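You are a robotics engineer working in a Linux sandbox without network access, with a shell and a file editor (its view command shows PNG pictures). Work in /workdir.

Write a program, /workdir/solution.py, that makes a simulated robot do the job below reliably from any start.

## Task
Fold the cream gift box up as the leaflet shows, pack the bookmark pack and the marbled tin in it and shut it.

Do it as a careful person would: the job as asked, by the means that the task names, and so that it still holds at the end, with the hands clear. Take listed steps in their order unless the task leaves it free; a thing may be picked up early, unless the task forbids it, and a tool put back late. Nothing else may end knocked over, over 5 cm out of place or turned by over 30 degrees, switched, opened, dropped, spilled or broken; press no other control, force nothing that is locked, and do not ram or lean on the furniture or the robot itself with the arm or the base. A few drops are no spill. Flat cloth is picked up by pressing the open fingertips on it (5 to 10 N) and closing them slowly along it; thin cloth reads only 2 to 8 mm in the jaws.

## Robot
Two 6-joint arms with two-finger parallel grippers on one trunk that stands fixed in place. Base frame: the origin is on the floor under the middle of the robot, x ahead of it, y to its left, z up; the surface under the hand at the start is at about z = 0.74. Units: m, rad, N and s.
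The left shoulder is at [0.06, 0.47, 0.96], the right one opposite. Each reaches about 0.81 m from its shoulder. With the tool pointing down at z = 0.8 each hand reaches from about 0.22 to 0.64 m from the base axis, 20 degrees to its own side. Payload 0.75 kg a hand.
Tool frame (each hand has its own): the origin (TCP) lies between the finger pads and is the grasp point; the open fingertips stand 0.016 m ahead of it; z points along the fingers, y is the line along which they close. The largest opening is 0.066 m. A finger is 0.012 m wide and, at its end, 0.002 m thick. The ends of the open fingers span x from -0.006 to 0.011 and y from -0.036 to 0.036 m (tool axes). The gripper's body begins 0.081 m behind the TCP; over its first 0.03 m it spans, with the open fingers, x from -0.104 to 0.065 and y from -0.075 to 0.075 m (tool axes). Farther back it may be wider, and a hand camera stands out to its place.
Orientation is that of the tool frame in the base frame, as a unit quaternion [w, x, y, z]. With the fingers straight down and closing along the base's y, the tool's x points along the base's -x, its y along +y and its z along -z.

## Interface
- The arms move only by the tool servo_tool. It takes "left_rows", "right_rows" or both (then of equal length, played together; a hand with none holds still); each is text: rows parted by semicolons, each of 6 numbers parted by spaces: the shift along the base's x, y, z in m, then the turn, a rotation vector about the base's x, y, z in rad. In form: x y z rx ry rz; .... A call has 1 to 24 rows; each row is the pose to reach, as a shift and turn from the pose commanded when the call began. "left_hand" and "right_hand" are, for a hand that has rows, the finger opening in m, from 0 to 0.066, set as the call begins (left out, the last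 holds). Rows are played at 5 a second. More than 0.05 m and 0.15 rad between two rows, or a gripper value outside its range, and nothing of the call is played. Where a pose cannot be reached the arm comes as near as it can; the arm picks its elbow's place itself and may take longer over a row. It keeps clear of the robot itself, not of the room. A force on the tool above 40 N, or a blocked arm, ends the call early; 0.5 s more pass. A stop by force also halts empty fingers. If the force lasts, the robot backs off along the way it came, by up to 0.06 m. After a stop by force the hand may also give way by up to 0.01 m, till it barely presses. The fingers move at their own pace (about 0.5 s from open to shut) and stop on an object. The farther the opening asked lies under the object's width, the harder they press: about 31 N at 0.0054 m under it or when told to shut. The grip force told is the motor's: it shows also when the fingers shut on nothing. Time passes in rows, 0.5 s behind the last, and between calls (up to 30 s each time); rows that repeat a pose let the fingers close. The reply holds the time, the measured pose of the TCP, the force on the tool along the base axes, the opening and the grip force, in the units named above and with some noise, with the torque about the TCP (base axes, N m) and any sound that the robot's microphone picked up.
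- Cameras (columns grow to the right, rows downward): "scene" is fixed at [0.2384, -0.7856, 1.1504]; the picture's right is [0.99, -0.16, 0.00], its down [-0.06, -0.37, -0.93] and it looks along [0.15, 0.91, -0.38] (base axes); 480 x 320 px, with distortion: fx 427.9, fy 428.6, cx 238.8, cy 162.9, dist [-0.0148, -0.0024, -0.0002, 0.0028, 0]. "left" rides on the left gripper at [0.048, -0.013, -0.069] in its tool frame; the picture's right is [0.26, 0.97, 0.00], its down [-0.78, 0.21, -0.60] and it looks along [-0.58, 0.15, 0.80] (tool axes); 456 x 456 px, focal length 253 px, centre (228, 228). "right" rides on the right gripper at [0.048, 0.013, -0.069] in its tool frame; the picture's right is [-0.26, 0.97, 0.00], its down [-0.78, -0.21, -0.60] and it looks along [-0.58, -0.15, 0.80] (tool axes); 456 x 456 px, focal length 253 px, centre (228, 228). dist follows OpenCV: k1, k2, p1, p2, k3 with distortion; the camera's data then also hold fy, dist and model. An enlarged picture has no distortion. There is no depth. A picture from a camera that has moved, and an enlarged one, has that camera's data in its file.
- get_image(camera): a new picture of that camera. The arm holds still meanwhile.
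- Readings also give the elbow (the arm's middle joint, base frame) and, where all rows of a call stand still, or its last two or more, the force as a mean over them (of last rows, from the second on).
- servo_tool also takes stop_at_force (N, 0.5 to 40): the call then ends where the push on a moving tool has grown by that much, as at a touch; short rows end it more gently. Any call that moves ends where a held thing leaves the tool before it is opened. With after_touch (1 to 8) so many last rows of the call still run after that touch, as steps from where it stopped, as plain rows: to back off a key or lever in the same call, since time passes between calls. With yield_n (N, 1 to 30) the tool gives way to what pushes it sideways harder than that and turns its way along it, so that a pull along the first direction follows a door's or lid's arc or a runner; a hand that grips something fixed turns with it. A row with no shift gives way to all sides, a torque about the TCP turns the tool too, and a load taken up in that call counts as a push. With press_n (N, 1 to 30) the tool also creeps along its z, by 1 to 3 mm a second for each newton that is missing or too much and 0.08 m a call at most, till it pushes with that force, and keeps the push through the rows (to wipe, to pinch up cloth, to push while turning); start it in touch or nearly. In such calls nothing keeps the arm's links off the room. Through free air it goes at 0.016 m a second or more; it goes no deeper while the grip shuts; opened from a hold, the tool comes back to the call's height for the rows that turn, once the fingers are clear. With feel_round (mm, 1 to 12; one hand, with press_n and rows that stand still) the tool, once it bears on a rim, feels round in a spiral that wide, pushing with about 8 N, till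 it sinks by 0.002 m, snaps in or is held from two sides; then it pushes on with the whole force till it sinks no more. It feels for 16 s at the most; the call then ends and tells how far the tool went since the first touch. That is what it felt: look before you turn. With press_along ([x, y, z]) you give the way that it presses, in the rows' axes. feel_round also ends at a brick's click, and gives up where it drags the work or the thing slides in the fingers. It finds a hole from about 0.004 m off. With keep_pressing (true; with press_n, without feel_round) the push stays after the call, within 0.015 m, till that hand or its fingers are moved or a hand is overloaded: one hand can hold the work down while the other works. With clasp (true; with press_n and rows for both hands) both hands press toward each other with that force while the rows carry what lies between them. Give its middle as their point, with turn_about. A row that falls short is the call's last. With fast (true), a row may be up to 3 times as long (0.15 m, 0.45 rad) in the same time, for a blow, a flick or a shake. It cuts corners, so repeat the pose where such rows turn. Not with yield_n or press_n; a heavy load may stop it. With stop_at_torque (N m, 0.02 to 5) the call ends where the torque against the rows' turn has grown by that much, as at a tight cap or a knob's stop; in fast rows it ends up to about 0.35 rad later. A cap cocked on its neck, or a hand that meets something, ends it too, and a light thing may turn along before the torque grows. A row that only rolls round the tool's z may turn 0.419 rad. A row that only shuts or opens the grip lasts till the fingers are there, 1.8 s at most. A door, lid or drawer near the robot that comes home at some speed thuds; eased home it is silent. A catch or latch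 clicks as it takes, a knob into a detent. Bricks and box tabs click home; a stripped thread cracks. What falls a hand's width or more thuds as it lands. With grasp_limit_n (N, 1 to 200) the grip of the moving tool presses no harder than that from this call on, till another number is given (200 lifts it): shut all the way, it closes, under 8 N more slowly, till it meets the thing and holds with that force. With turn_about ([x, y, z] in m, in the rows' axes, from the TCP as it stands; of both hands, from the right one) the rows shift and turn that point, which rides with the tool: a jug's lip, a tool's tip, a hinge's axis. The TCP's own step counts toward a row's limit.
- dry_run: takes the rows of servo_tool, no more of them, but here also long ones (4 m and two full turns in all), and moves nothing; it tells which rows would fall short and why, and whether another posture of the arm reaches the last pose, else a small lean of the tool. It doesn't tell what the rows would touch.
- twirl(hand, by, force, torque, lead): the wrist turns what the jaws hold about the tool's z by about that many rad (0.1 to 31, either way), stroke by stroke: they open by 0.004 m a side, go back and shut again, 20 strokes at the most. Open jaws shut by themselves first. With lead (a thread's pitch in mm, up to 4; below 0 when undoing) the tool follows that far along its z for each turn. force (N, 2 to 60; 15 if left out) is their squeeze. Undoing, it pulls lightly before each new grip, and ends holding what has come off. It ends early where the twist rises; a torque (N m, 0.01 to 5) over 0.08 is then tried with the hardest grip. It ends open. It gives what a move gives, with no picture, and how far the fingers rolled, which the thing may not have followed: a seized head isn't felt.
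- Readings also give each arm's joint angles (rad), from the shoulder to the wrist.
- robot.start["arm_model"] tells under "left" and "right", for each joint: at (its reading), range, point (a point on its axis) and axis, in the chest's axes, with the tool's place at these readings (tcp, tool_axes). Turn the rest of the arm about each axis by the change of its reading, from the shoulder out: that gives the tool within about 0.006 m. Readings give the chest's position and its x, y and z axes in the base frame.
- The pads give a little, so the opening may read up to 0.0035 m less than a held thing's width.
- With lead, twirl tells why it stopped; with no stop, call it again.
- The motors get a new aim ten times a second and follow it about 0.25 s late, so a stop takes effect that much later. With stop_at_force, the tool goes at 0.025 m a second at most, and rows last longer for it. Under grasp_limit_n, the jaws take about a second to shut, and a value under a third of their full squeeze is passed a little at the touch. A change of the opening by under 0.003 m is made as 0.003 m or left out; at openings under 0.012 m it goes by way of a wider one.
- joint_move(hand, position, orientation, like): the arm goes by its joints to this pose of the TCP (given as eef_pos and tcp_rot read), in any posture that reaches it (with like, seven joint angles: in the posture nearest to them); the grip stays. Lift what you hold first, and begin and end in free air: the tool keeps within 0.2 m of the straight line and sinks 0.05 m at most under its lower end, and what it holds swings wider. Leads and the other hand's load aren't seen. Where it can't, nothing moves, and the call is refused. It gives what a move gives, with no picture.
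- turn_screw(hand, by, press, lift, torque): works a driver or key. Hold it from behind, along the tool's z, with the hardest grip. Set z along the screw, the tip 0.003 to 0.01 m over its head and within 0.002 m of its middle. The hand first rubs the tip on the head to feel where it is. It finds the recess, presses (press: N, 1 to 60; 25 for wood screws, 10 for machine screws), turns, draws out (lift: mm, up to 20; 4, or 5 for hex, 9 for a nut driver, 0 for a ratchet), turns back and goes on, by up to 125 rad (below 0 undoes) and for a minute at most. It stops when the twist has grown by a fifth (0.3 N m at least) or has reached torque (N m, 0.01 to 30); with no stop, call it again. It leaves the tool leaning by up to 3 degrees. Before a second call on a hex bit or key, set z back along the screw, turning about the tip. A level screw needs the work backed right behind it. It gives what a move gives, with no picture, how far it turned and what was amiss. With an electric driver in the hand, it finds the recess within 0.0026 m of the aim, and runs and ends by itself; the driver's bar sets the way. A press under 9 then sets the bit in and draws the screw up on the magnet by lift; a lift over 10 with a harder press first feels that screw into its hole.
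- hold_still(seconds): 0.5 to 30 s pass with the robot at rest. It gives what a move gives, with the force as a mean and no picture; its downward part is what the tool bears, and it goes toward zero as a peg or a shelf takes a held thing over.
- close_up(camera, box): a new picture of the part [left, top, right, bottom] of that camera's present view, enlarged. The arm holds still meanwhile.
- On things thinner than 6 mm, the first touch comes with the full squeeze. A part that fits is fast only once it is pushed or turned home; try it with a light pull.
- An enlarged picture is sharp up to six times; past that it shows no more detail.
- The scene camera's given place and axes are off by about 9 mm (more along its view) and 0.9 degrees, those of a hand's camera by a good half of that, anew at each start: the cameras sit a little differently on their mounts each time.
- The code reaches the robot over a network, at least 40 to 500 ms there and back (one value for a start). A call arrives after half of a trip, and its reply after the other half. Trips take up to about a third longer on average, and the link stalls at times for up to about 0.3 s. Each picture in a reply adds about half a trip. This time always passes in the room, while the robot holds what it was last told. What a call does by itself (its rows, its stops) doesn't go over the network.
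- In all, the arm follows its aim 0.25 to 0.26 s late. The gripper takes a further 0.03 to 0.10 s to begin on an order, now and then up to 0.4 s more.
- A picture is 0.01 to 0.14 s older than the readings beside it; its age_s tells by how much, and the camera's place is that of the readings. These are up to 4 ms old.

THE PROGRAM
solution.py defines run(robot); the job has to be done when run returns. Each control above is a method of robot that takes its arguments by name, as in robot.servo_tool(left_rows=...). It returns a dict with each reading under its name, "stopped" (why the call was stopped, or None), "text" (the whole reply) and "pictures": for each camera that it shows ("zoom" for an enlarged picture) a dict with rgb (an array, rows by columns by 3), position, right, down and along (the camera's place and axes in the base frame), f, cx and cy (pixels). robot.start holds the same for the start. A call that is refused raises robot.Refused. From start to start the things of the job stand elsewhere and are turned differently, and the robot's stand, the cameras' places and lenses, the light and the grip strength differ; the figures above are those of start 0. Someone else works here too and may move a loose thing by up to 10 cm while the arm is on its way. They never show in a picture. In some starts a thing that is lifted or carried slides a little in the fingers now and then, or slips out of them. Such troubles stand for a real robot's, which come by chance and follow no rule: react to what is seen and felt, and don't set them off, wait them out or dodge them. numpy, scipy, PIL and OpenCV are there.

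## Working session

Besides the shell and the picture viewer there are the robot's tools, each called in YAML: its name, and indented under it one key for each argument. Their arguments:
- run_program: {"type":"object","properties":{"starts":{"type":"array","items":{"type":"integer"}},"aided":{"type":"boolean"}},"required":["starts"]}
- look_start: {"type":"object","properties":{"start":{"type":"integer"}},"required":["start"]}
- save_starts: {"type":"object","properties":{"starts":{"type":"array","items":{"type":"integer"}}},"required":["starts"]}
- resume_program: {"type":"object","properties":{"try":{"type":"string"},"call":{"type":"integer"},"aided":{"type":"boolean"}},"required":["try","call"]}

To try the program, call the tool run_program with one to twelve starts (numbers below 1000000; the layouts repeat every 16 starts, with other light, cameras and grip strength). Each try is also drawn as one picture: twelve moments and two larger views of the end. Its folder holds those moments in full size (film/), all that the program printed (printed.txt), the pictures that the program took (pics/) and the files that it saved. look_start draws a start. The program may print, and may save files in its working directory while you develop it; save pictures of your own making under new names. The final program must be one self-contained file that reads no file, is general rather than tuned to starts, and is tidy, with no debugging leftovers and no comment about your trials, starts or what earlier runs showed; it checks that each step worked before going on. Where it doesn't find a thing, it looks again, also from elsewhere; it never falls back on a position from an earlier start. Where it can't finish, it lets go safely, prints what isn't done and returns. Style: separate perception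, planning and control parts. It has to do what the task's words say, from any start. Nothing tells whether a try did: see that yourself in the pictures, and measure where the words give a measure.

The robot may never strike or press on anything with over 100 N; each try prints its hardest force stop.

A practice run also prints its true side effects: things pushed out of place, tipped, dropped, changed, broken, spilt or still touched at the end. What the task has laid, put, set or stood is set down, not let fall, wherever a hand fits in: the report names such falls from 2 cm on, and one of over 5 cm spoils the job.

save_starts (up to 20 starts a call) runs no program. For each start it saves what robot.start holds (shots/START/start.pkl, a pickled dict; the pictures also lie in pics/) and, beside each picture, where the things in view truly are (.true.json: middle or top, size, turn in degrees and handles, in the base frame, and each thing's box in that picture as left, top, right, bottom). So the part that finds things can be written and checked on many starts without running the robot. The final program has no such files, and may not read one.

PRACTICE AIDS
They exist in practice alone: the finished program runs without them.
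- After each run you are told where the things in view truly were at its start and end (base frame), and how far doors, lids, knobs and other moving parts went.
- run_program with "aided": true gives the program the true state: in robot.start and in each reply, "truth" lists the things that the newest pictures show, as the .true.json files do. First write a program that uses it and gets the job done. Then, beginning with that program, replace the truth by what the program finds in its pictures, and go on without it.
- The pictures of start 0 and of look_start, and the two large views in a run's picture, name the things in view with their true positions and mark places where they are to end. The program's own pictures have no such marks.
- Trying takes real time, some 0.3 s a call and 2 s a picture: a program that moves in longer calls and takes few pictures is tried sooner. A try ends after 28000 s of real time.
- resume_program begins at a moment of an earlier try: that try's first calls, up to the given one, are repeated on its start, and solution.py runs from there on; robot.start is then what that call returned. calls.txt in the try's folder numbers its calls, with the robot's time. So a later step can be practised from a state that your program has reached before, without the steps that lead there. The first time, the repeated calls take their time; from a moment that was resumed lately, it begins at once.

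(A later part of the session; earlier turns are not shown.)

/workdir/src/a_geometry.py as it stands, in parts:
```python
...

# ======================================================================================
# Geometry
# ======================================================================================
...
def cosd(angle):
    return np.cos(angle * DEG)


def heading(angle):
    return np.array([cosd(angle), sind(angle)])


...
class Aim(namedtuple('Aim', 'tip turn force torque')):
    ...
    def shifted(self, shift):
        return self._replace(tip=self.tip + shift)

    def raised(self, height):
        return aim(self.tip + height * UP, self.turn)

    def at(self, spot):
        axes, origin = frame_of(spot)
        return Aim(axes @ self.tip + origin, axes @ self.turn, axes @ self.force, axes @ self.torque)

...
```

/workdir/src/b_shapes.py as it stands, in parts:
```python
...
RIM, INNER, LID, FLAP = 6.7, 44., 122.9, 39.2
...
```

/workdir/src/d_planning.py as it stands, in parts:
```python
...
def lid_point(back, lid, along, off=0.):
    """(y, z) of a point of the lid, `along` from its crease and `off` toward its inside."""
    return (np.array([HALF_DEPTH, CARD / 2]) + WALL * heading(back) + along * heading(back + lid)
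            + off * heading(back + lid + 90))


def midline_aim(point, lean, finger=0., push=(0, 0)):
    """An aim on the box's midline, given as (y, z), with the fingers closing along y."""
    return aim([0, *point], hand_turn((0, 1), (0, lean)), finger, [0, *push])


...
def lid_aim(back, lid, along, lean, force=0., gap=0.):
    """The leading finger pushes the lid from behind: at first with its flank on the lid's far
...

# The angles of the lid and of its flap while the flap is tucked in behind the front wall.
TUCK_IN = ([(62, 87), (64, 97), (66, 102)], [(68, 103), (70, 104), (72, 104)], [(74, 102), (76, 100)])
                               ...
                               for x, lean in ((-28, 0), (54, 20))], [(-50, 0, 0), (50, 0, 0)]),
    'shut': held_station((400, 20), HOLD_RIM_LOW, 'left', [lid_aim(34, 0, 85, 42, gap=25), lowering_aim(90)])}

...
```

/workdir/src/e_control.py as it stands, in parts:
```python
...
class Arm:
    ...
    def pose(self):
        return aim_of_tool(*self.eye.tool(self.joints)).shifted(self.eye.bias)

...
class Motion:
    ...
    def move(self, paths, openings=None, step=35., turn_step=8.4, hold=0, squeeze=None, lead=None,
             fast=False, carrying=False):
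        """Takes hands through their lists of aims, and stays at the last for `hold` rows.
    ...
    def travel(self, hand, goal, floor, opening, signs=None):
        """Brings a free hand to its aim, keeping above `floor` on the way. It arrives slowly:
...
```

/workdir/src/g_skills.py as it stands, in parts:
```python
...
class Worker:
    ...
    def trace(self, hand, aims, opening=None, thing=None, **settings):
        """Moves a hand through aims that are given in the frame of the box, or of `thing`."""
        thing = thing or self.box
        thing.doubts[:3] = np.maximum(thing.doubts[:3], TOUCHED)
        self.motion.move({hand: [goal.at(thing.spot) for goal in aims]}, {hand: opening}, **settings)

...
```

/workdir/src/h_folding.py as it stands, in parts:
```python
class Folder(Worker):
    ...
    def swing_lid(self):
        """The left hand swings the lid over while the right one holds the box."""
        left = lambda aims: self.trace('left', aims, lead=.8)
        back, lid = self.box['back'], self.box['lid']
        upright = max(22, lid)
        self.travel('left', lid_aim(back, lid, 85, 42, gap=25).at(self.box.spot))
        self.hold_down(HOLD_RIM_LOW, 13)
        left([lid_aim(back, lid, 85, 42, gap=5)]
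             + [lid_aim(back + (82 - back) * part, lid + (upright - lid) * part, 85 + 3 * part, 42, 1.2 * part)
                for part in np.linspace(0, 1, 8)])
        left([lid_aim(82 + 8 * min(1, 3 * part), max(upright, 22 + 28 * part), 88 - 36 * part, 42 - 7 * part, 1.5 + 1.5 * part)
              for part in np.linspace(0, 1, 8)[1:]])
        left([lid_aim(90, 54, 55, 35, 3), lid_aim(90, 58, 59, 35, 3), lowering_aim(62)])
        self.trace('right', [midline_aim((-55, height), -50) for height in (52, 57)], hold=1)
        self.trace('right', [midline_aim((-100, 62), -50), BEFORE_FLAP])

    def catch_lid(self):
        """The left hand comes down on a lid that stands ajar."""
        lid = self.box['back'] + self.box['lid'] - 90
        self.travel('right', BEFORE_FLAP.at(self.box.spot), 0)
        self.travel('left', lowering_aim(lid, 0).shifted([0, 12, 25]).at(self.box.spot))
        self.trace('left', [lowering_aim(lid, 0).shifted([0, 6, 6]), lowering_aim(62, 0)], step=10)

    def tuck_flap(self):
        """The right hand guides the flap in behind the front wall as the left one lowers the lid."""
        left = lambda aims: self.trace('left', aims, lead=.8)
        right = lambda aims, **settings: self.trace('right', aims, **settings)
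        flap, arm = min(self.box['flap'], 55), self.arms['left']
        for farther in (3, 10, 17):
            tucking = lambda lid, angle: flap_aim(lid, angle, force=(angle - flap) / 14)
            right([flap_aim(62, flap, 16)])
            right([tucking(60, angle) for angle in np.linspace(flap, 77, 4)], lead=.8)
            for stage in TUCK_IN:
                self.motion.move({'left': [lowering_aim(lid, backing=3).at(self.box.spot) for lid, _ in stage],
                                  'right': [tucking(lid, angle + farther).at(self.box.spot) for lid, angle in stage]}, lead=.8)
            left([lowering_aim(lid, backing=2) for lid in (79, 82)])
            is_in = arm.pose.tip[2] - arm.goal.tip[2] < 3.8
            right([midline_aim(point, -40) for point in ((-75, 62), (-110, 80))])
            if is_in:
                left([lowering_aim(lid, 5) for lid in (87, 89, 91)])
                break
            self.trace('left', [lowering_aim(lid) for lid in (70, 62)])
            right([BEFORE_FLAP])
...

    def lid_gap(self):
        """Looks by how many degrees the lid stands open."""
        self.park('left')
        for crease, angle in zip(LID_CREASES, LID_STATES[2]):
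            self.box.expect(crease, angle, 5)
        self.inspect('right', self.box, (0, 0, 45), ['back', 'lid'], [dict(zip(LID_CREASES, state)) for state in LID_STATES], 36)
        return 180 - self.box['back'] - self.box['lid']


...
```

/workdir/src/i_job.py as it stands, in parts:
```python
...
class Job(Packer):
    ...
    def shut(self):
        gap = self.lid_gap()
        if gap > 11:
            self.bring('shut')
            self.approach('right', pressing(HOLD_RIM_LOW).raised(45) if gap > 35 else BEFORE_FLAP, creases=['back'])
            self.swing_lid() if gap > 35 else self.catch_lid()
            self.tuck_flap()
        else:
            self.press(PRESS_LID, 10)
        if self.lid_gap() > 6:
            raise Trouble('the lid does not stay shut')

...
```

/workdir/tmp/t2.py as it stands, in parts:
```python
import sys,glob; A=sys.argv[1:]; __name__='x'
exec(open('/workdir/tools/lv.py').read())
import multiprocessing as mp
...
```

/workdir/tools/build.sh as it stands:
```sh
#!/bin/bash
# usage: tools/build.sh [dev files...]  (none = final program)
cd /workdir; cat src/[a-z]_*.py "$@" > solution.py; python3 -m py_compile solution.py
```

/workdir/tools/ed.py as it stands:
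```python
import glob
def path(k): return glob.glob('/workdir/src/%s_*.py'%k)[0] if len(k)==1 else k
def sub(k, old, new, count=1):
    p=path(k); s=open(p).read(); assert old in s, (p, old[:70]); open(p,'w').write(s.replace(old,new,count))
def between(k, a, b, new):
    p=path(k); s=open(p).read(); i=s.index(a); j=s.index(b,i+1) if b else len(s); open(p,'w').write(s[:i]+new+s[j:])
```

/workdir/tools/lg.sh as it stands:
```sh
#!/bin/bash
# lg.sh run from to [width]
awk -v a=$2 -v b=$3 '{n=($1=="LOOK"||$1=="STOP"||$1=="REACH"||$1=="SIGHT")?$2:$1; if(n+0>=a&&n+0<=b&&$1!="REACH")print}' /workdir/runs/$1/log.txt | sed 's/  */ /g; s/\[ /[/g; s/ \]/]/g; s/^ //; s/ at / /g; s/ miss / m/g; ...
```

```bash
cd /workdir && for r in 065_start18:552:572 065_start22:542:562 065_start31:472:492; do IFS=: read a b c <<< "$r"; echo $a; tools/lg.sh $a $b $c 200 | cut -c1-190 | sed -E 's/ (ns|fs|nfe|nbe|ffe|fbe|fr|ri|in)=[0-9\/~-]+//g'; done; sed -n 1,140p src/a_geometry.py | grep -n "def aim" -A14
```

```text
065_start18
552 t844 L n8 [-1. 247.7 56.4] m[-1. 1.9 -2.5] w66.0 F[1. 2. 3.] | fl=50 nw=90 fw=96
553 t846 L n3 [1.2 247.8 36.1] m[1.2 2. -0.8] w66.0 F[-5. 2. 4.] | fl=50 nw=90 fw=96
554 t847 R n4 [-2.3 -55.6 84.2] m[-2.3 0.4 1.2] w0.0 F[2. 0. 1.] | fl=50 nw=90 fw=96
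555 t848 R n3 [-1.7 -55.5 60.3] m[-1.7 0.5 -0.7] w0.0 F[-6. -5. 4.] | fl=50 nw=90 fw=96
556 t850 R n4 [-0.2 -55.3 49.1] m[-0.2 0.7 0.1] w0.0 F[-5. -2. 16.] | fl=50 nw=90 fw=96
557 t852 L n9 [-3. 78.3 111.7] m[-3. -0.6 -1.2] w66.0 F[-7. 7. 3.] | ba=90 li=9 fl=50 nw=90 fw=96
558 t854 L n7 [-0.8 53.2 68.5] m[-0.8 -2. 2.3] w66.0 F[-6. 5. 6.] | ba=90 li=47 fl=50 nw=90 fw=96
559 t856 L n3 [-0.6 46.1 58.] m[-0.6 1.1 -1.5] w66.0 F[-7. 8. 7.] | ba=90 li=60 fl=50 nw=90 fw=96
560 t857 R n3 [1. -56.6 53.7] m[1. -1.6 -3.3] w0.0 F[8. 4. -9.] | ba=90 li=59 fl=44 nw=90 fw=96
561 t858 R n6 [-3.7 -71.8 110.8] m[-3.7 1.1 -0.4] w0.0 F[-7. -5. 2.] | ba=90 li=60 fl=42 nw=90 fw=96
562 t860 R n4 [-1.7 -60.8 90.7] m[-1.7 -0.1 -1.8] w0.0 F[-7. -7. 3.] | ba=90 li=61 fl=74 nw=90 fw=96
563 t861 L n3 [1.2 45.8 51.5] m[1.2 1.8 -4.1] w66.0 F[-7. 8. 4.] R n3 [-1.6 -52.1 75.1] m[-1.6 2.5 2.3] w0.0 F[-6. -8. 4.] | ba=85 li=74 fl=89 nw=90 fb
564 t862 L n3 [1.5 45.4 49.8] m[1.5 3.8 -0.6] w66.0 F[-7. 9. 6.] R n3 [-0.3 -53.2 60.9] m[-0.3 2.3 1.1] w0.0 F[1. -3. 4.] | ba=86 li=75 fl=95 nw=90 fbe
565 t863 L n2 [3.1 43.1 46.9] m[3.1 2.8 0.2] w66.0 F[-7. 11. 7.] R n2 [0. -56.6 52.1] m[0. 1.3 0.5] w0.0 F[2. -0. 5.] | ba=88 li=76 fl=95 nw=90 
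566 t864 L n2 [4.1 41.1 42.5] m[4.1 2.2 1.3] w66.0 F[-7. 10. 10.] | ba=89 li=79 fl=96 nw=90 fw=95
567 t865 R n3 [1.2 -108.4 81.] m[1.2 1.6 1.] w0.0 F[8. 5. -6.] | ba=87 li=81 fl=94 nw=90 fw=95
568 t867 L n3 [-1.2 34.6 32.2] m[-1.2 -3.2 -0.4] w66.0 F[-5. 7. 7.] | ba=87 li=92 fl=88 nw=90 fw=95
569 t868 L n5 [-0.4 78.8 120.8] m[-0.4 1. -2.7] w66.0 F[9. -8. -4.] | ba=87 li=92 fl=88 fw=95
570 t870 L n6 [-62.8 301.5 221.7] m[-0.8 -1.6 -0.3] w66.0 F[7. -5. 0.] | ba=87 li=92 fl=88 nw=90 fw=95
571 t871 L n3 [-62.3 303.3 198.6] m[-0.3 0.2 -1.4] w66.0 F[0. -1. 3.] | ba=87 li=92 fl=88 nw=90 fw=95
572 t874 R n10 [-2.6 -11.4 250.9] m[-2.8 2.2 -0.7] w66.0 F[-8. -9. -4.] | ba=87 li=92 fl=88 nw=90 fw=95
065_start22
542 t828 L n8 [-0.3 231.8 82.] m[-0.3 3. 2.8] w65.9 F[3. 0. 3.] | fl=54 nw=91 fw=90
543 t829 L n3 [-0.6 231.4 57.9] m[-0.6 2.7 0.7] w65.9 F[2. -0. 3.] | ba=38 fl=54 nw=91 fw=90
544 t831 R n6 [0.3 -57.2 82.] m[0.3 -1.2 -1.] w0.0 F[1. 1. 3.] | fl=54 nw=91 fw=90
545 t832 R n3 [-0.3 -56.9 61.7] m[-0.3 -0.9 0.7] w0.0 F[-6. -5. 4.] | fl=54 nw=91 fw=90
546 t834 R n4 [0. -55.8 50.2] m[0. 0.2 1.2] w0.0 F[-4. -4. 17.] | fl=54 nw=91 fw=90
547 t836 L n9 [-3.1 81.1 111.3] m[-3.1 2.1 -1.5] w65.7 F[-10. 5. 3.] | ba=90 li=7 fl=53 nw=91 fw=90
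548 t838 L n7 [-0.8 54.2 67.2] m[-0.8 -1. 1.] w66.0 F[-5. 4. 5.] | ba=90 li=46 fl=53 nw=91 fw=90
549 t839 L n3 [-0.8 47.2 56.8] m[-0.8 2.2 -2.6] w66.0 F[-10. 7. 5.] | ba=90 li=60 fl=53 nw=91 fw=90
550 t840 R n3 [1.8 -58. 54.1] m[1.8 -3. -2.9] w0.0 F[5. 5. -8.] | ba=90 li=60 fl=49 nw=91 fw=90
551 t842 R n6 [1.6 -75.1 111.6] m[1.6 -2.2 0.7] w0.0 F[-5. -6. 2.] | ba=90 li=60 fl=48 nw=91 fw=90
552 t843 R n4 [2.6 -63.9 92.] m[2.6 -3.2 -0.5] w0.0 F[-5. -9. 3.] | ba=90 li=61 fl=67 nw=91 fw=90
553 t845 L n3 [0.9 45.9 52.4] m[0.9 2. -3.3] w65.8 F[-10. 6. 3.] R n3 [0. -51.9 74.7] m[0. 2.7 1.9] w0.0 F[-4. -8. 3.] | ba=85 li=74 fl=86 nw=91
554 t846 L n3 [1.7 45.8 50.6] m[1.7 4.3 0.2] w66.0 F[-10. 7. 6.] R n3 [-1.2 -53.8 60.5] m[-1.2 1.7 0.7] w0.0 F[1. -0. 4.] | ba=85 li=76 fl=91 nw=91 fbe
555 t847 L n2 [2. 44.4 48.5] m[2. 4.2 1.8] w66.0 F[-11. 9. 8.] R n2 [-0.8 -57.2 51.7] m[-0.8 0.7 0.1] w0.0 F[1. -0. 4.] | ba=87 li=75 fl=91 nw=91
556 t848 L n2 [4.3 41.6 48.4] m[4.3 2.8 7.2] w66.0 F[-12. 10. 15.] | ba=89 li=73 fl=95 nw=91 fw=90
557 t849 R n3 [2.1 -111.2 79.7] m[2.1 -1.2 -0.3] w0.0 F[4. 8. -6.] | ba=88 li=74 fl=93 nw=91 fw=90
558 t850 L n3 [6.8 33.5 47.3] m[6.8 -4.2 14.7] w66.0 F[-11. 11. 25.] | ba=90 li=72 fl=95 nw=91 fw=90
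559 t852 L n5 [4.6 83.2 121.] m[4.6 5.4 -2.6] w65.8 F[12. -4. -4.] | ba=60 li=46 fl=55 nw=91 fw=90
560 t853 L n5 [-146.7 255.6 226.5] m[5. 3.6 4.5] w65.9 F[7. -3. 0.] | ba=50 li=41 fl=55
561 t854 L n3 [-149.3 256.4 201.2] m[2.4 4.3 1.2] w65.9 F[1. 0. 4.] | ba=50 li=41 fl=55
562 t857 R n9 [-6. -51.9 245.6] m[1.9 -2.1 0.5] w66.0 F[-6. -9. -4.] | li=41 fl=55 nw=91 fw=90
065_start31
472 t798 L n8 [0.5 244.2 63.7] m[0.5 2.3 -0.1] w65.9 F[1. 1. 3.] | fl=50 nw=90 fw=94
473 t799 L n3 [-0. 243.7 41.4] m[-0. 1.8 -0.5] w65.9 F[-6. 1. 4.] | fl=50 nw=90 fw=94
474 t801 R n5 [1.9 -56.9 83.8] m[1.9 -0.9 0.8] w0.0 F[1. 0. 4.] | fl=50 nw=90 fw=94
475 t802 R n3 [0.9 -56.8 60.8] m[0.9 -0.8 -0.2] w0.0 F[-6. -6. 4.] | fl=50 nw=90 fw=94
476 t804 R n4 [1.8 -56.1 50.6] m[1.8 -0.1 1.6] w0.0 F[-3. -5. 18.] | fl=50 nw=90 fw=94
477 t806 L n9 [-0.6 78. 111.9] m[-0.6 -0.9 -0.9] w65.9 F[-7. 4. 2.] | ba=90 li=9 fl=50 nw=90 fw=94
478 t808 L n7 [-0.6 53.4 66.9] m[-0.6 -1.7 0.7] w65.9 F[-6. 5. 5.] | ba=91 li=46 fl=50 nw=90 fw=94
479 t810 L n3 [-0.5 46.5 58.6] m[-0.5 1.5 -0.8] w65.9 F[-6. 6. 5.] | ba=91 li=58 fl=50 nw=90 fw=94
480 t811 R n3 [1.3 -55.2 56.7] m[1.3 -0.2 -0.3] w0.0 F[6. 7. -9.] | ba=91 li=58 fl=50 nw=90 fw=94
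481 t813 R n6 [-1. -74.2 109.9] m[-1. -1.3 -1.1] w0.0 F[-6. -6. 1.] | ba=91 li=58 fl=50 nw=90 fw=94
482 t814 R n4 [1.5 -63.3 91.1] m[1.5 -2.5 -1.4] w0.0 F[-5. -8. 5.] | ba=90 li=59 fl=73 nw=90 fw=94
483 t816 L n3 [-0.6 45.9 53.4] m[-0.6 2. -2.2] w65.9 F[-5. 7. 4.] R n3 [-1.3 -51.6 74.4] m[-1.3 3.1 1.6] w0.0 F[-4. -9. 6.] | ba=85 li=72 fl=89 nw=90 fb
484 t817 L n3 [2.6 45. 49.1] m[2.6 3.4 -1.2] w65.9 F[-8. 7. 6.] R n3 [-0.1 -53.4 62.1] m[-0.1 2.2 2.4] w0.0 F[1. -2. 5.] | ba=86 li=75 fl=92 nw=90
485 t818 L n2 [3.4 43.9 47.4] m[3.4 3.6 0.6] w65.9 F[-8. 9. 8.] R n2 [-0.9 -56.9 52.4] m[-0.9 1. 0.8] w0.0 F[2. -1. 3.] | ba=87 li=75 fl=92 nw=90
486 t819 L n2 [4.4 41.1 46.7] m[4.4 2.3 5.5] w65.9 F[-8. 11. 15.] | ba=90 li=72 fl=96 nw=90 fw=94
487 t821 R n3 [1.9 -109.1 81.1] m[1.9 0.9 1.1] w0.0 F[5. 7. -6.] | ba=89 li=73 fl=94 nw=90 fw=94
488 t822 L n3 [5.1 32. 46.] m[5.1 -5.8 13.4] w65.9 F[-4. 8. 22.] | ba=89 li=73 fl=94 nw=90 fw=94
489 t824 L n5 [1. 77.9 120.4] m[1. 0.1 -3.1] w65.9 F[8. -6. -5.] | ba=86 li=77 fl=89 nw=90 fw=94
490 t825 L n5 [-84.6 254.6 221.5] m[0.9 0.2 -0.5] w65.9 F[7. -4. -0.] | ba=86 li=77 fl=89 nw=90 fw=94
491 t827 L n3 [-84.5 256.3 199.] m[1. 1.9 -1.] w65.9 F[0. -0. 4.] | ba=86 li=77 fl=89 nw=90 fw=94
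492 t829 R n9 [6.9 -52.6 243.6] m[1. -1.2 -1.1] w65.9 F[-7. -9. -3.] | ba=86 li=77 fl=89 nw=90 fw=94
```

```bash
cd /workdir && cat > tmp/e1.py <<'EOF'
import sys; sys.path.insert(0,'/workdir/tools')
from ed import *
between('d',"# The angles of the lid and of its flap while","# ======================================================================================\n# Planning: where the box",'''LEANING = 86  # the back wall, once the wings have hooked behind its ears
# The slope of the lid and the angle of its flap while the flap is tucked in behind the front wall.
TUCK_IN = ([(152, 86), (154, 95), (156, 99)], [(159, 99), (162, 99), (164, 99)], [(167, 97), (170, 94)])
BEFORE_FLAP = midline_aim((-110, 120), -45)


def lowering_aim(slope, force=3.5):
    """The leading finger presses on the lid, and the trailing one stands behind the back wall."""
    point = lid_point(LEANING, slope - LEANING, -50.6 / cosd(slope), -2)
    return midline_aim(point, 35, -32, force * heading(slope + 90))


def flap_aim(slope, flap, gap=0., force=0.):
    """The shut fingertips push the flap toward the box, and stay clear of its free edge."""
    along, way = np.interp(slope, (156, 170), (26, 17)), slope + flap
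    point = lid_point(LEANING, slope - LEANING, LID) + along * heading(way) + (gap + 1) * heading(way - 90)
    return midline_aim(point, -40, push=force * heading(way + 90))


''')
sub('d',"lid_aim(34, 0, 85, 42, gap=25), lowering_aim(90)]","lid_aim(34, 0, 85, 42, gap=25), lowering_aim(180)]")
sub('h',"lid_aim(90, 58, 59, 35, 3), lowering_aim(62)])","lid_aim(90, 58, 57, 35, 3), lowering_aim(151, 2.5)])")
between('h',"    def catch_lid(self):","    def lid_gap(self):",'''    def catch_lid(self):
        """The left hand comes down on a lid that stands ajar."""
        slope = min(self.box['back'] + self.box['lid'], 148)
        self.travel('right', BEFORE_FLAP.at(self.box.spot), 0)
        self.travel('left', lowering_aim(slope, 0).shifted([0, 12, 25]).at(self.box.spot))
        self.trace('left', [lowering_aim(slope, 0).shifted([0, 6, 6]), lowering_aim(151, 0)], step=10)

    def tuck_flap(self):
        """The right hand guides the flap in behind the front wall as the left one lowers the lid."""
        flap, arm = min(self.box['flap'], 55), self.arms['left']
        tucking = lambda slope, angle: flap_aim(slope, angle, force=(angle - flap) / 14)
        for farther in (0, 7, 14):
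            self.trace('right', [BEFORE_FLAP, flap_aim(150, flap, 16)])
            self.trace('right', [tucking(149, angle) for angle in np.linspace(flap, 77, 4)], lead=.8)
            arm.trim *= 0
            for stage in TUCK_IN:
                self.motion.move({'left': [lowering_aim(slope, 4.5).at(self.box.spot) for slope, _ in stage],
                                  'right': [tucking(slope, angle + farther).at(self.box.spot) for slope, angle in stage]}, lead=.6)
            self.trace('right', [midline_aim(point, -40) for point in ((-75, 64), (-110, 80))])
            self.trace('left', [lowering_aim(slope, 6) for slope in (174, 178, 181)], hold=3)
            if arm.pose.tip[2] - arm.goal.tip[2] < 8:
                break
            self.trace('left', [lowering_aim(slope, 0) for slope in (160, 146, 146, 151)])
        self.motion.move({'left': [arm.goal.raised(10), arm.goal.raised(40).shifted([0, 20, 0]), arm.goal.raised(90).shifted([0, 40, 0])]})

''')
sub('h',"self.trace('right', [midline_aim((-100, 62), -50), BEFORE_FLAP])","self.trace('right', [midline_aim((-100, 62), -50)])")
sub('i',"            self.swing_lid() if gap > 35 else self.catch_lid()\n","            if gap > 35:\n                self.swing_lid()\n            else:\n                self.catch_lid()\n")
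EOF
python3 tmp/e1.py && cat dev/conf.py && tools/build.sh dev/h1.py && grep -n "def aim" -B22 -A16 src/a_geometry.py | sed -n 1,70p
```

```text
RESUME=('065_start28','12'); UNTIL=13; TRIES=1; CHEAT=False; LOUD=False
147-
148-    @property
149-    def tcp(self):
150-        return self.tip - self.turn @ TIP
151-
152-    def shifted(self, shift):
153-        return self._replace(tip=self.tip + shift)
154-
155-    def raised(self, height):
156-        return aim(self.tip + height * UP, self.turn)
157-
158-    def at(self, spot):
159-        axes, origin = frame_of(spot)
160-        return Aim(axes @ self.tip + origin, axes @ self.turn, axes @ self.force, axes @ self.torque)
161-
162-    def toward(self, other, part):
163-        turn = rotation(rotvec(other.turn @ self.turn.T) * part) @ self.turn
164-        mix = lambda a, b: a + (b - a) * part
165-        return Aim(mix(self.tip, other.tip), turn, mix(self.force, other.force),
166-                   mix(self.torque, other.torque))
167-
168-
169:def aim(point, turn, finger=0., push=(0, 0, 0)):
170-    """Puts on `point` the fingertip that lies `finger` off the middle, along the closing axis."""
171-    push = np.asarray(push, float)
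172-    lever = turn @ (TIP + [0, finger, 0]) / 1000
173-    return Aim(np.asarray(point, float) - finger * turn[:, 1], turn, push, np.cross(lever, push))
174-
175-
176:def aim_of_tool(tcp, turn):
177-    return aim(tcp + turn @ TIP, turn)
178-
179-
```

resume_program:
  try: "065_start28"
  call: 555
  aided: true

```text
start 28: the program ran to its end; ended at 1007 s after 39 calls; force stops 0; side effects: none; picture: runs/068_start28/film.png
truly, at the start (base frame, m): cream gift box middle [0.387, 0.029, 0.741], turned 2.0 degrees; bookmark pack middle [0.295, -0.261, 0.749], turned -161.0 degrees; cream gift box inside top [0.387, 0.031, 0.743], turned 2.0 degrees; marbled tin middle [0.39, -0.251, 0.75], turned 44.0 degrees; cream gift box left side middle [0.272, 0.026, 0.741], turned to 0.0 degrees (shut 90.0, open 0.0); cream gift box left back ear middle [0.269, 0.115, 0.741], turned to 0.0 degrees (shut 90.0, open 0.0); cream gift box back wall middle [0.384, 0.119, 0.741], turned to -0.0 degrees (shut 90.0, open 0.0); cream gift box left front ear middle [0.274, -0.067, 0.741], turned to -0.0 degrees (shut 90.0, open 0.0); cream gift box left lid wing middle [0.277, 0.204, 0.741], turned to 0.0 degrees (shut 90.0, open 0.0); cream gift box front wall middle [0.389, -0.061, 0.741], turned to -0.0 degrees (shut 90.0, open 0.0); cream gift box wall top middle [0.39, -0.088, 0.741], turned to -0.0 degrees (shut 90.0, open 0.0); cream gift box lid middle [0.382, 0.204, 0.741], turned to -0.0 degrees (shut 90.0, open 0.0); cream gift box inner wall middle [0.391, -0.115, 0.741], turned to 0.0 degrees (shut 90.0, open 0.0); cream gift box right side middle [0.502, 0.032, 0.741], turned to 0.0 degrees (shut 90.0, open 0.0); cream gift box right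 back ear middle [0.499, 0.122, 0.741], turned to 0.0 degrees (shut 90.0, open 0.0); cream gift box right front ear middle [0.504, -0.06, 0.741], turned to -0.0 degrees (shut 90.0, open 0.0)
truly, at the end (base frame, m): cream gift box middle [0.382, 0.022, 0.741], turned 2.0 degrees; cream gift box back wall middle [0.379, 0.09, 0.765], turned to 87.5 degrees (shut 90.0, open 0.0); cream gift box left back ear middle [0.315, 0.082, 0.765], turned to 89.6 degrees (shut 90.0, open 0.0); cream gift box right back ear middle [0.445, 0.088, 0.765], turned to 89.6 degrees (shut 90.0, open 0.0); cream gift box wall top middle [0.385, -0.042, 0.789], turned to 83.9 degrees (shut 90.0, open 0.0); cream gift box lid middle [0.382, 0.029, 0.786], turned to 95.0 degrees (shut 90.0, open 0.0); cream gift box front wall middle [0.385, -0.045, 0.765], turned to 89.4 degrees (shut 90.0, open 0.0); cream gift box left lid wing middle [0.295, 0.023, 0.768], turned to 89.4 degrees (shut 90.0, open 0.0); cream gift box lid flap middle [0.385, -0.033, 0.764], turned to 84.6 degrees (shut 90.0, open 0.0); cream gift box left side middle [0.291, 0.018, 0.765], turned to 89.6 degrees (shut 90.0, open 0.0); cream gift box right lid wing middle [0.467, 0.031, 0.768], turned to 96.4 degrees (shut 90.0, open 0.0); cream gift box right side middle [0.474, 0.026, 0.765], turned to 89.6 degrees (shut 90.0, open 0.0)
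truly, parts that move: cream gift box left side turns from 90 (shut) to 0 (open) degrees: 0 at the start, 0 to 89.6 on the way, 89.6 at the end; cream gift box left back ear turns from 90 (shut) to 0 (open) degrees: 0 at the start, 0 to 91 on the way, 89.6 at the end; cream gift box back wall turns from 90 (shut) to 0 (open) degrees: -0 at the start, -0 to 90.5 on the way, 87.5 at the end; cream gift box left front ear turns from 90 (shut) to 0 (open) degrees: -0 at the start, -0 to -0 on the way, -0 at the end; cream gift box left lid wing turns from 90 (shut) to 0 (open) degrees: 0 at the start, 0 to 89.4 on the way, 89.4 at the end; cream gift box front wall turns from 90 (shut) to 0 (open) degrees: -0 at the start, -0 to 90 on the way, 89.4 at the end; cream gift box wall top turns from 90 (shut) to 0 (open) degrees: -0 at the start, -0 to 83.9 on the way, 83.9 at the end; cream gift box lid turns from 90 (shut) to 0 (open) degrees: -0 at the start, -0 to 95 on the way, 95 at the end
12 box @555-592 t999 [381.1  24.7   2.9] fr=89 ri=84 in=95 ba=88 li=95 fl=85 ns=90 nbe=90 nw=89 fs=90 fbe=90 fw=96
```

```bash
cd /workdir && tools/lg.sh 068_start28 566 594 330 | sed -E 's/ (ns|fs|nfe|nbe|ffe|fbe|fr|ri|in)=[0-9\/~-]+//g'
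```

```text
566 t962 R n4 [-0.2 -55.2 49.7] m[-0.2 0.8 0.7] w0.0 F[-1. -1. 17.] g18 | ba=36 fl=55 nw=89 fw=99
567 t964 L n9 [-0.4 78.8 111.] m[-0.4 -0.1 -1.9] w65.9 F[-6. 6. 2.] g0 | ba=90 li=8 fl=55 nw=89 fw=99
568 t967 L n7 [-0.7 53.2 68.7] m[-0.7 -2. 2.5] w65.9 F[-6. 6. 5.] g0 | ba=90 li=45 fl=54 nw=89 fw=99
569 t968 L n3 [-1. 46.3 60.3] m[-1. -0.2 0.5] w65.9 F[-4. 6. 6.] g0 | ba=90 li=56 fl=54 nw=89 fw=99
570 t969 R n3 [-0.9 -55.9 52.4] m[-0.9 -0.9 -4.6] w0.0 F[8. 7. -8.] g19 | ba=90 li=56 fl=54 nw=89 fw=99
571 t970 R n2 [1.3 -100.7 58.4] m[1.3 -0.7 -3.6] w0.0 F[7. 5. -7.] g18 | ba=90 li=57 fl=54 nw=89 fw=99
572 t972 R n4 [-2.5 -65.8 116.9] m[-2.5 0.8 -0.8] w0.0 F[-7. -7. 2.] g19 | ba=90 li=57 fl=54 nw=89 fw=99
573 t973 R n4 [-0.1 -55. 92.9] m[-0.1 -0.8 -0.8] w0.0 F[-6. -8. 4.] g19 | ba=89 li=59 fl=83 nw=89 fw=99
574 t975 L n3 [-1.4 47.1 50.7] m[-1.4 0.8 -3.7] w65.9 F[-5. 7. 4.] g0 R n3 [-1.7 -47.5 74.8] m[-1.7 2.6 1.3] w0.0 F[-6. -9. 5.] g19 | ba=85 li=75 fl=88 nw=89 fw=99
575 t976 L n3 [-0.9 46.8 47.7] m[-0.9 0.7 1.2] w65.9 F[-7. 9. 10.] g0 R n3 [0.9 -50.4 63.1] m[0.9 1.4 1.4] w0.0 F[2. -1. 4.] g19 | ba=86 li=76 fl=90 nw=89 fw=99
576 t977 L n2 [0.5 44.5 47.1] m[0.5 -1.4 6.2] w66.1 F[-8. 14. 18.] g0 R n2 [1.2 -54.5 53.7] m[1.2 -0.6 0.7] w0.0 F[2. -2. 5.] g18 | ba=87 li=76 fl=92 nw=89 fw=99
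577 t978 R n3 [1. -110.8 76.9] m[1. -0.8 -3.1] w0.0 F[8. 6. -6.] g18 | ba=87 li=76 fl=92 nw=89 fw=99
578 t980 L n6 [4.5 39.8 46.2] m[4.5 -5.7 15.1] w65.9 F[-6. 10. 25.] g0 | ba=87 li=75 fl=92 nw=89 fw=99
579 t982 L n4 [1.2 47.4 61.1] m[1.2 0.9 1.3] w65.9 F[0. 1. 5.] g0 | ba=83 li=62 fl=55 nw=89 fw=99
580 t983 R n4 [-1.9 -65.9 117.3] m[-1.9 0.7 -0.4] w0.0 F[-7. -6. 3.] g19 | ba=82 li=63 fl=55 nw=89 fw=99
581 t985 R n4 [0.1 -55. 93.2] m[0.1 -0.8 -0.4] w0.0 F[-8. -7. 4.] g19 | ba=83 li=64 fl=83 nw=89 fw=99
582 t986 L n3 [0.4 49.2 50.9] m[0.4 2.9 -3.5] w65.9 F[-2. 2. 5.] g0 R n3 [-1.4 -44.3 73.9] m[-1.4 2.7 1.1] w0.0 F[-7. -9. 5.] g19 | ba=85 li=74 fl=93 nw=89 fw=98
583 t988 L n3 [-0.2 50.1 44.7] m[-0.2 4. -1.8] w65.9 F[-2. 5. 8.] g0 R n3 [-1.5 -45.3 63.5] m[-1.5 3.9 2.1] w0.0 F[1. -1. 4.] g18 | ba=86 li=80 fl=92 nw=89 fw=98
584 t989 L n2 [0.2 48.9 42.3] m[0.2 3. 1.4] w65.9 F[-3. 10. 10.] g0 R n2 [-3.6 -47.8 53.5] m[-3.6 4.1 0.7] w0.0 F[2. 1. 4.] g18 | ba=86 li=82 fl=93 nw=89 fw=97
585 t990 R n3 [1.2 -110.7 77.] m[1.2 -0.7 -3.] w0.0 F[8. 5. -6.] g18 | ba=87 li=85 fl=92 nw=89 fw=96
586 t992 L n6 [-4. 45.1 28.2] m[-4. -0.4 -3.] w65.9 F[0. -3. 6.] g0 | ba=87 li=95 fl=85 nw=89 fw=96
587 t994 L n5 [2. 85.3 119.7] m[0.4 -0.1 -1.4] w65.9 F[6. -6. -4.] g0 | ba=88 li=95 fl=85 nw=89 fw=96
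588 t995 L n5 [-41. 249.9 223.1] m[0.7 -2.1 1.1] w65.9 F[8. -5. -0.] g0 | ba=88 li=95 fl=85 nw=89 fw=96
589 t997 L n3 [-40.3 252.6 200.5] m[1.4 0.6 0.5] w65.9 F[-0. -1. 4.] g0 | ba=88 li=95 fl=85 nw=89 fw=96
590 t998 R n4 [-63.3 -127.4 263.8] m[1.9 1.5 -1.] w65.9 F[7. 5. -1.] g0 | ba=88 li=95 fl=85 nw=89 fw=96
591 t999 R n3 [-65.6 -127.8 242.1] m[-0.5 1.1 -0.8] w65.9 F[1. 1. 4.] g0 | ba=88 li=95 fl=85 nw=89 fw=96
LOOK 592 r box ok=1 q=0.87 n=360 tries=1 cpu4.0 spot [381.1 24.7 2.9] d[-0.5 4.8 0.6] bias [0.1 -0.4 -0.5] err [-1.1 2.7 0.3] ba=91/88~1 li=93/95~2 fl=90/85~5 nw=95/89~2 fw=100/96~2
593 t1005 R n5 [-63.2 -290.1 221.8] m[2.6 1.6 -0.2] w65.9 F[8. 5. -1.] g0 | ba=88 li=95 fl=85 nw=89 fw=96
594 t1007 R n3 [-64.6 -293. 199.5] m[1.2 -1.3 -0.5] w65.9 F[0. 0. 4.] g0 | ba=88 li=95 fl=85 nw=89 fw=96
```

View /workdir/runs/068_start28/film.png

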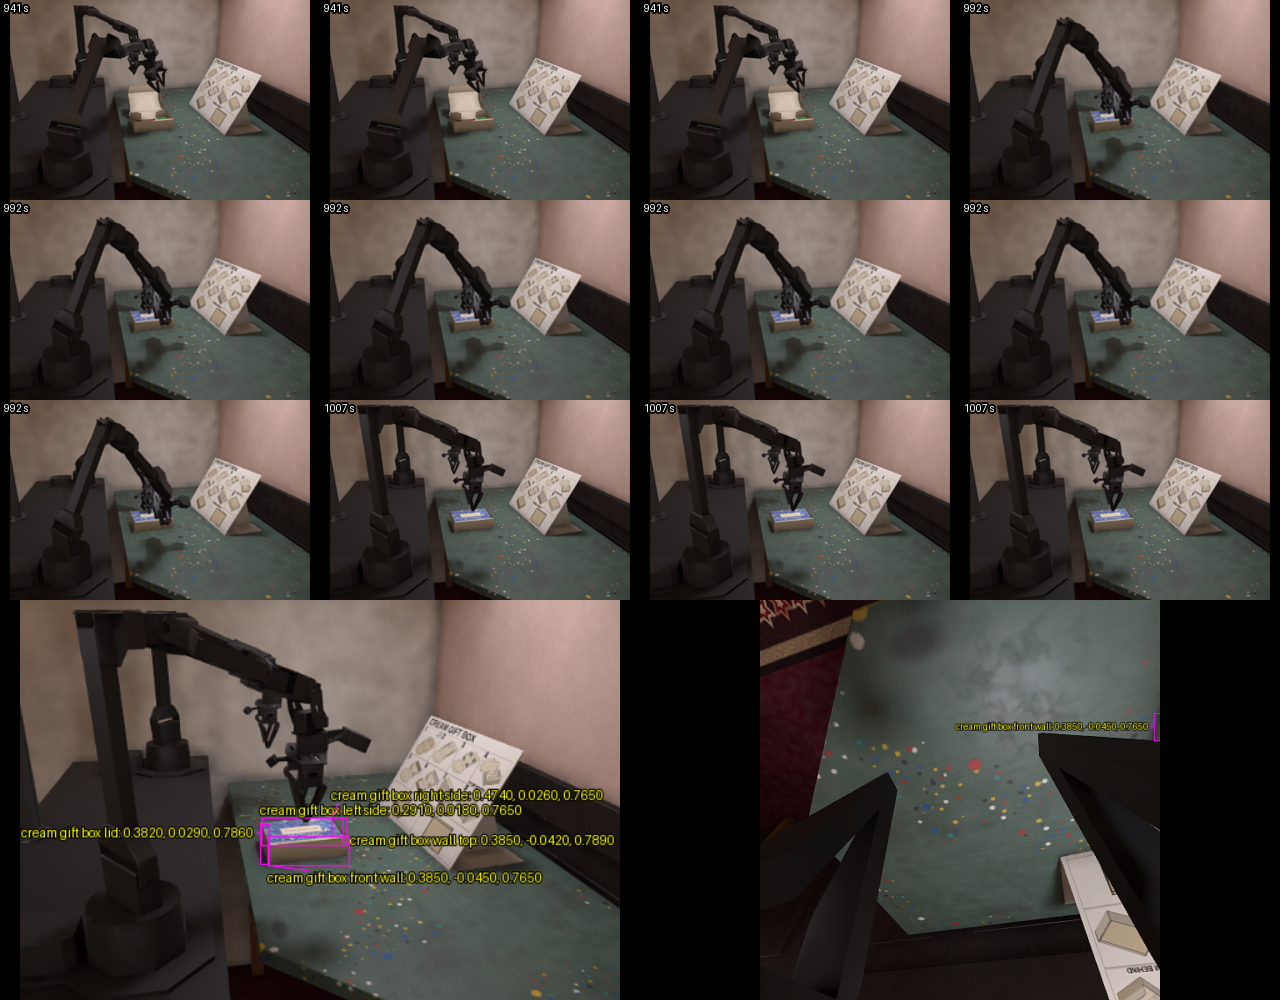

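```bash
cd /workdir && cat > tmp/e1.py <<'EOF'
import sys; sys.path.insert(0,'/workdir/tools')
from ed import *
sub('d',"([(152, 86), (154, 95), (156, 99)], [(159, 99), (162, 99), (164, 99)], [(167, 97), (170, 94)])","([(151, 87), (152, 96), (153, 101)], [(157, 102), (161, 102), (164, 101)], [(167, 99), (170, 96)])")
sub('d',"-50.6 / cosd(slope)","-54 / cosd(slope)")
sub('h',"lowering_aim(slope, 4.5).at","lowering_aim(slope).at")
sub('h',"[lowering_aim(slope, 6) for slope in (174, 178, 181)]","[lowering_aim(slope, 5) for slope in (174, 177, 179)]")
sub('h',"arm.goal.tip[2] < 8:","arm.goal.tip[2] < 7:")
sub('h',"lid_aim(90, 58, 57, 35, 3), lowering_aim(151, 2.5)","lid_aim(90, 58, 59, 35, 3), lowering_aim(151, 2.5)")
EOF
python3 tmp/e1.py; echo "RESUME=None; UNTIL=13; TRIES=4; CHEAT=False; LOUD=False" > dev/conf.py; tools/build.sh dev/h1.py
```

```text
(no output)
```

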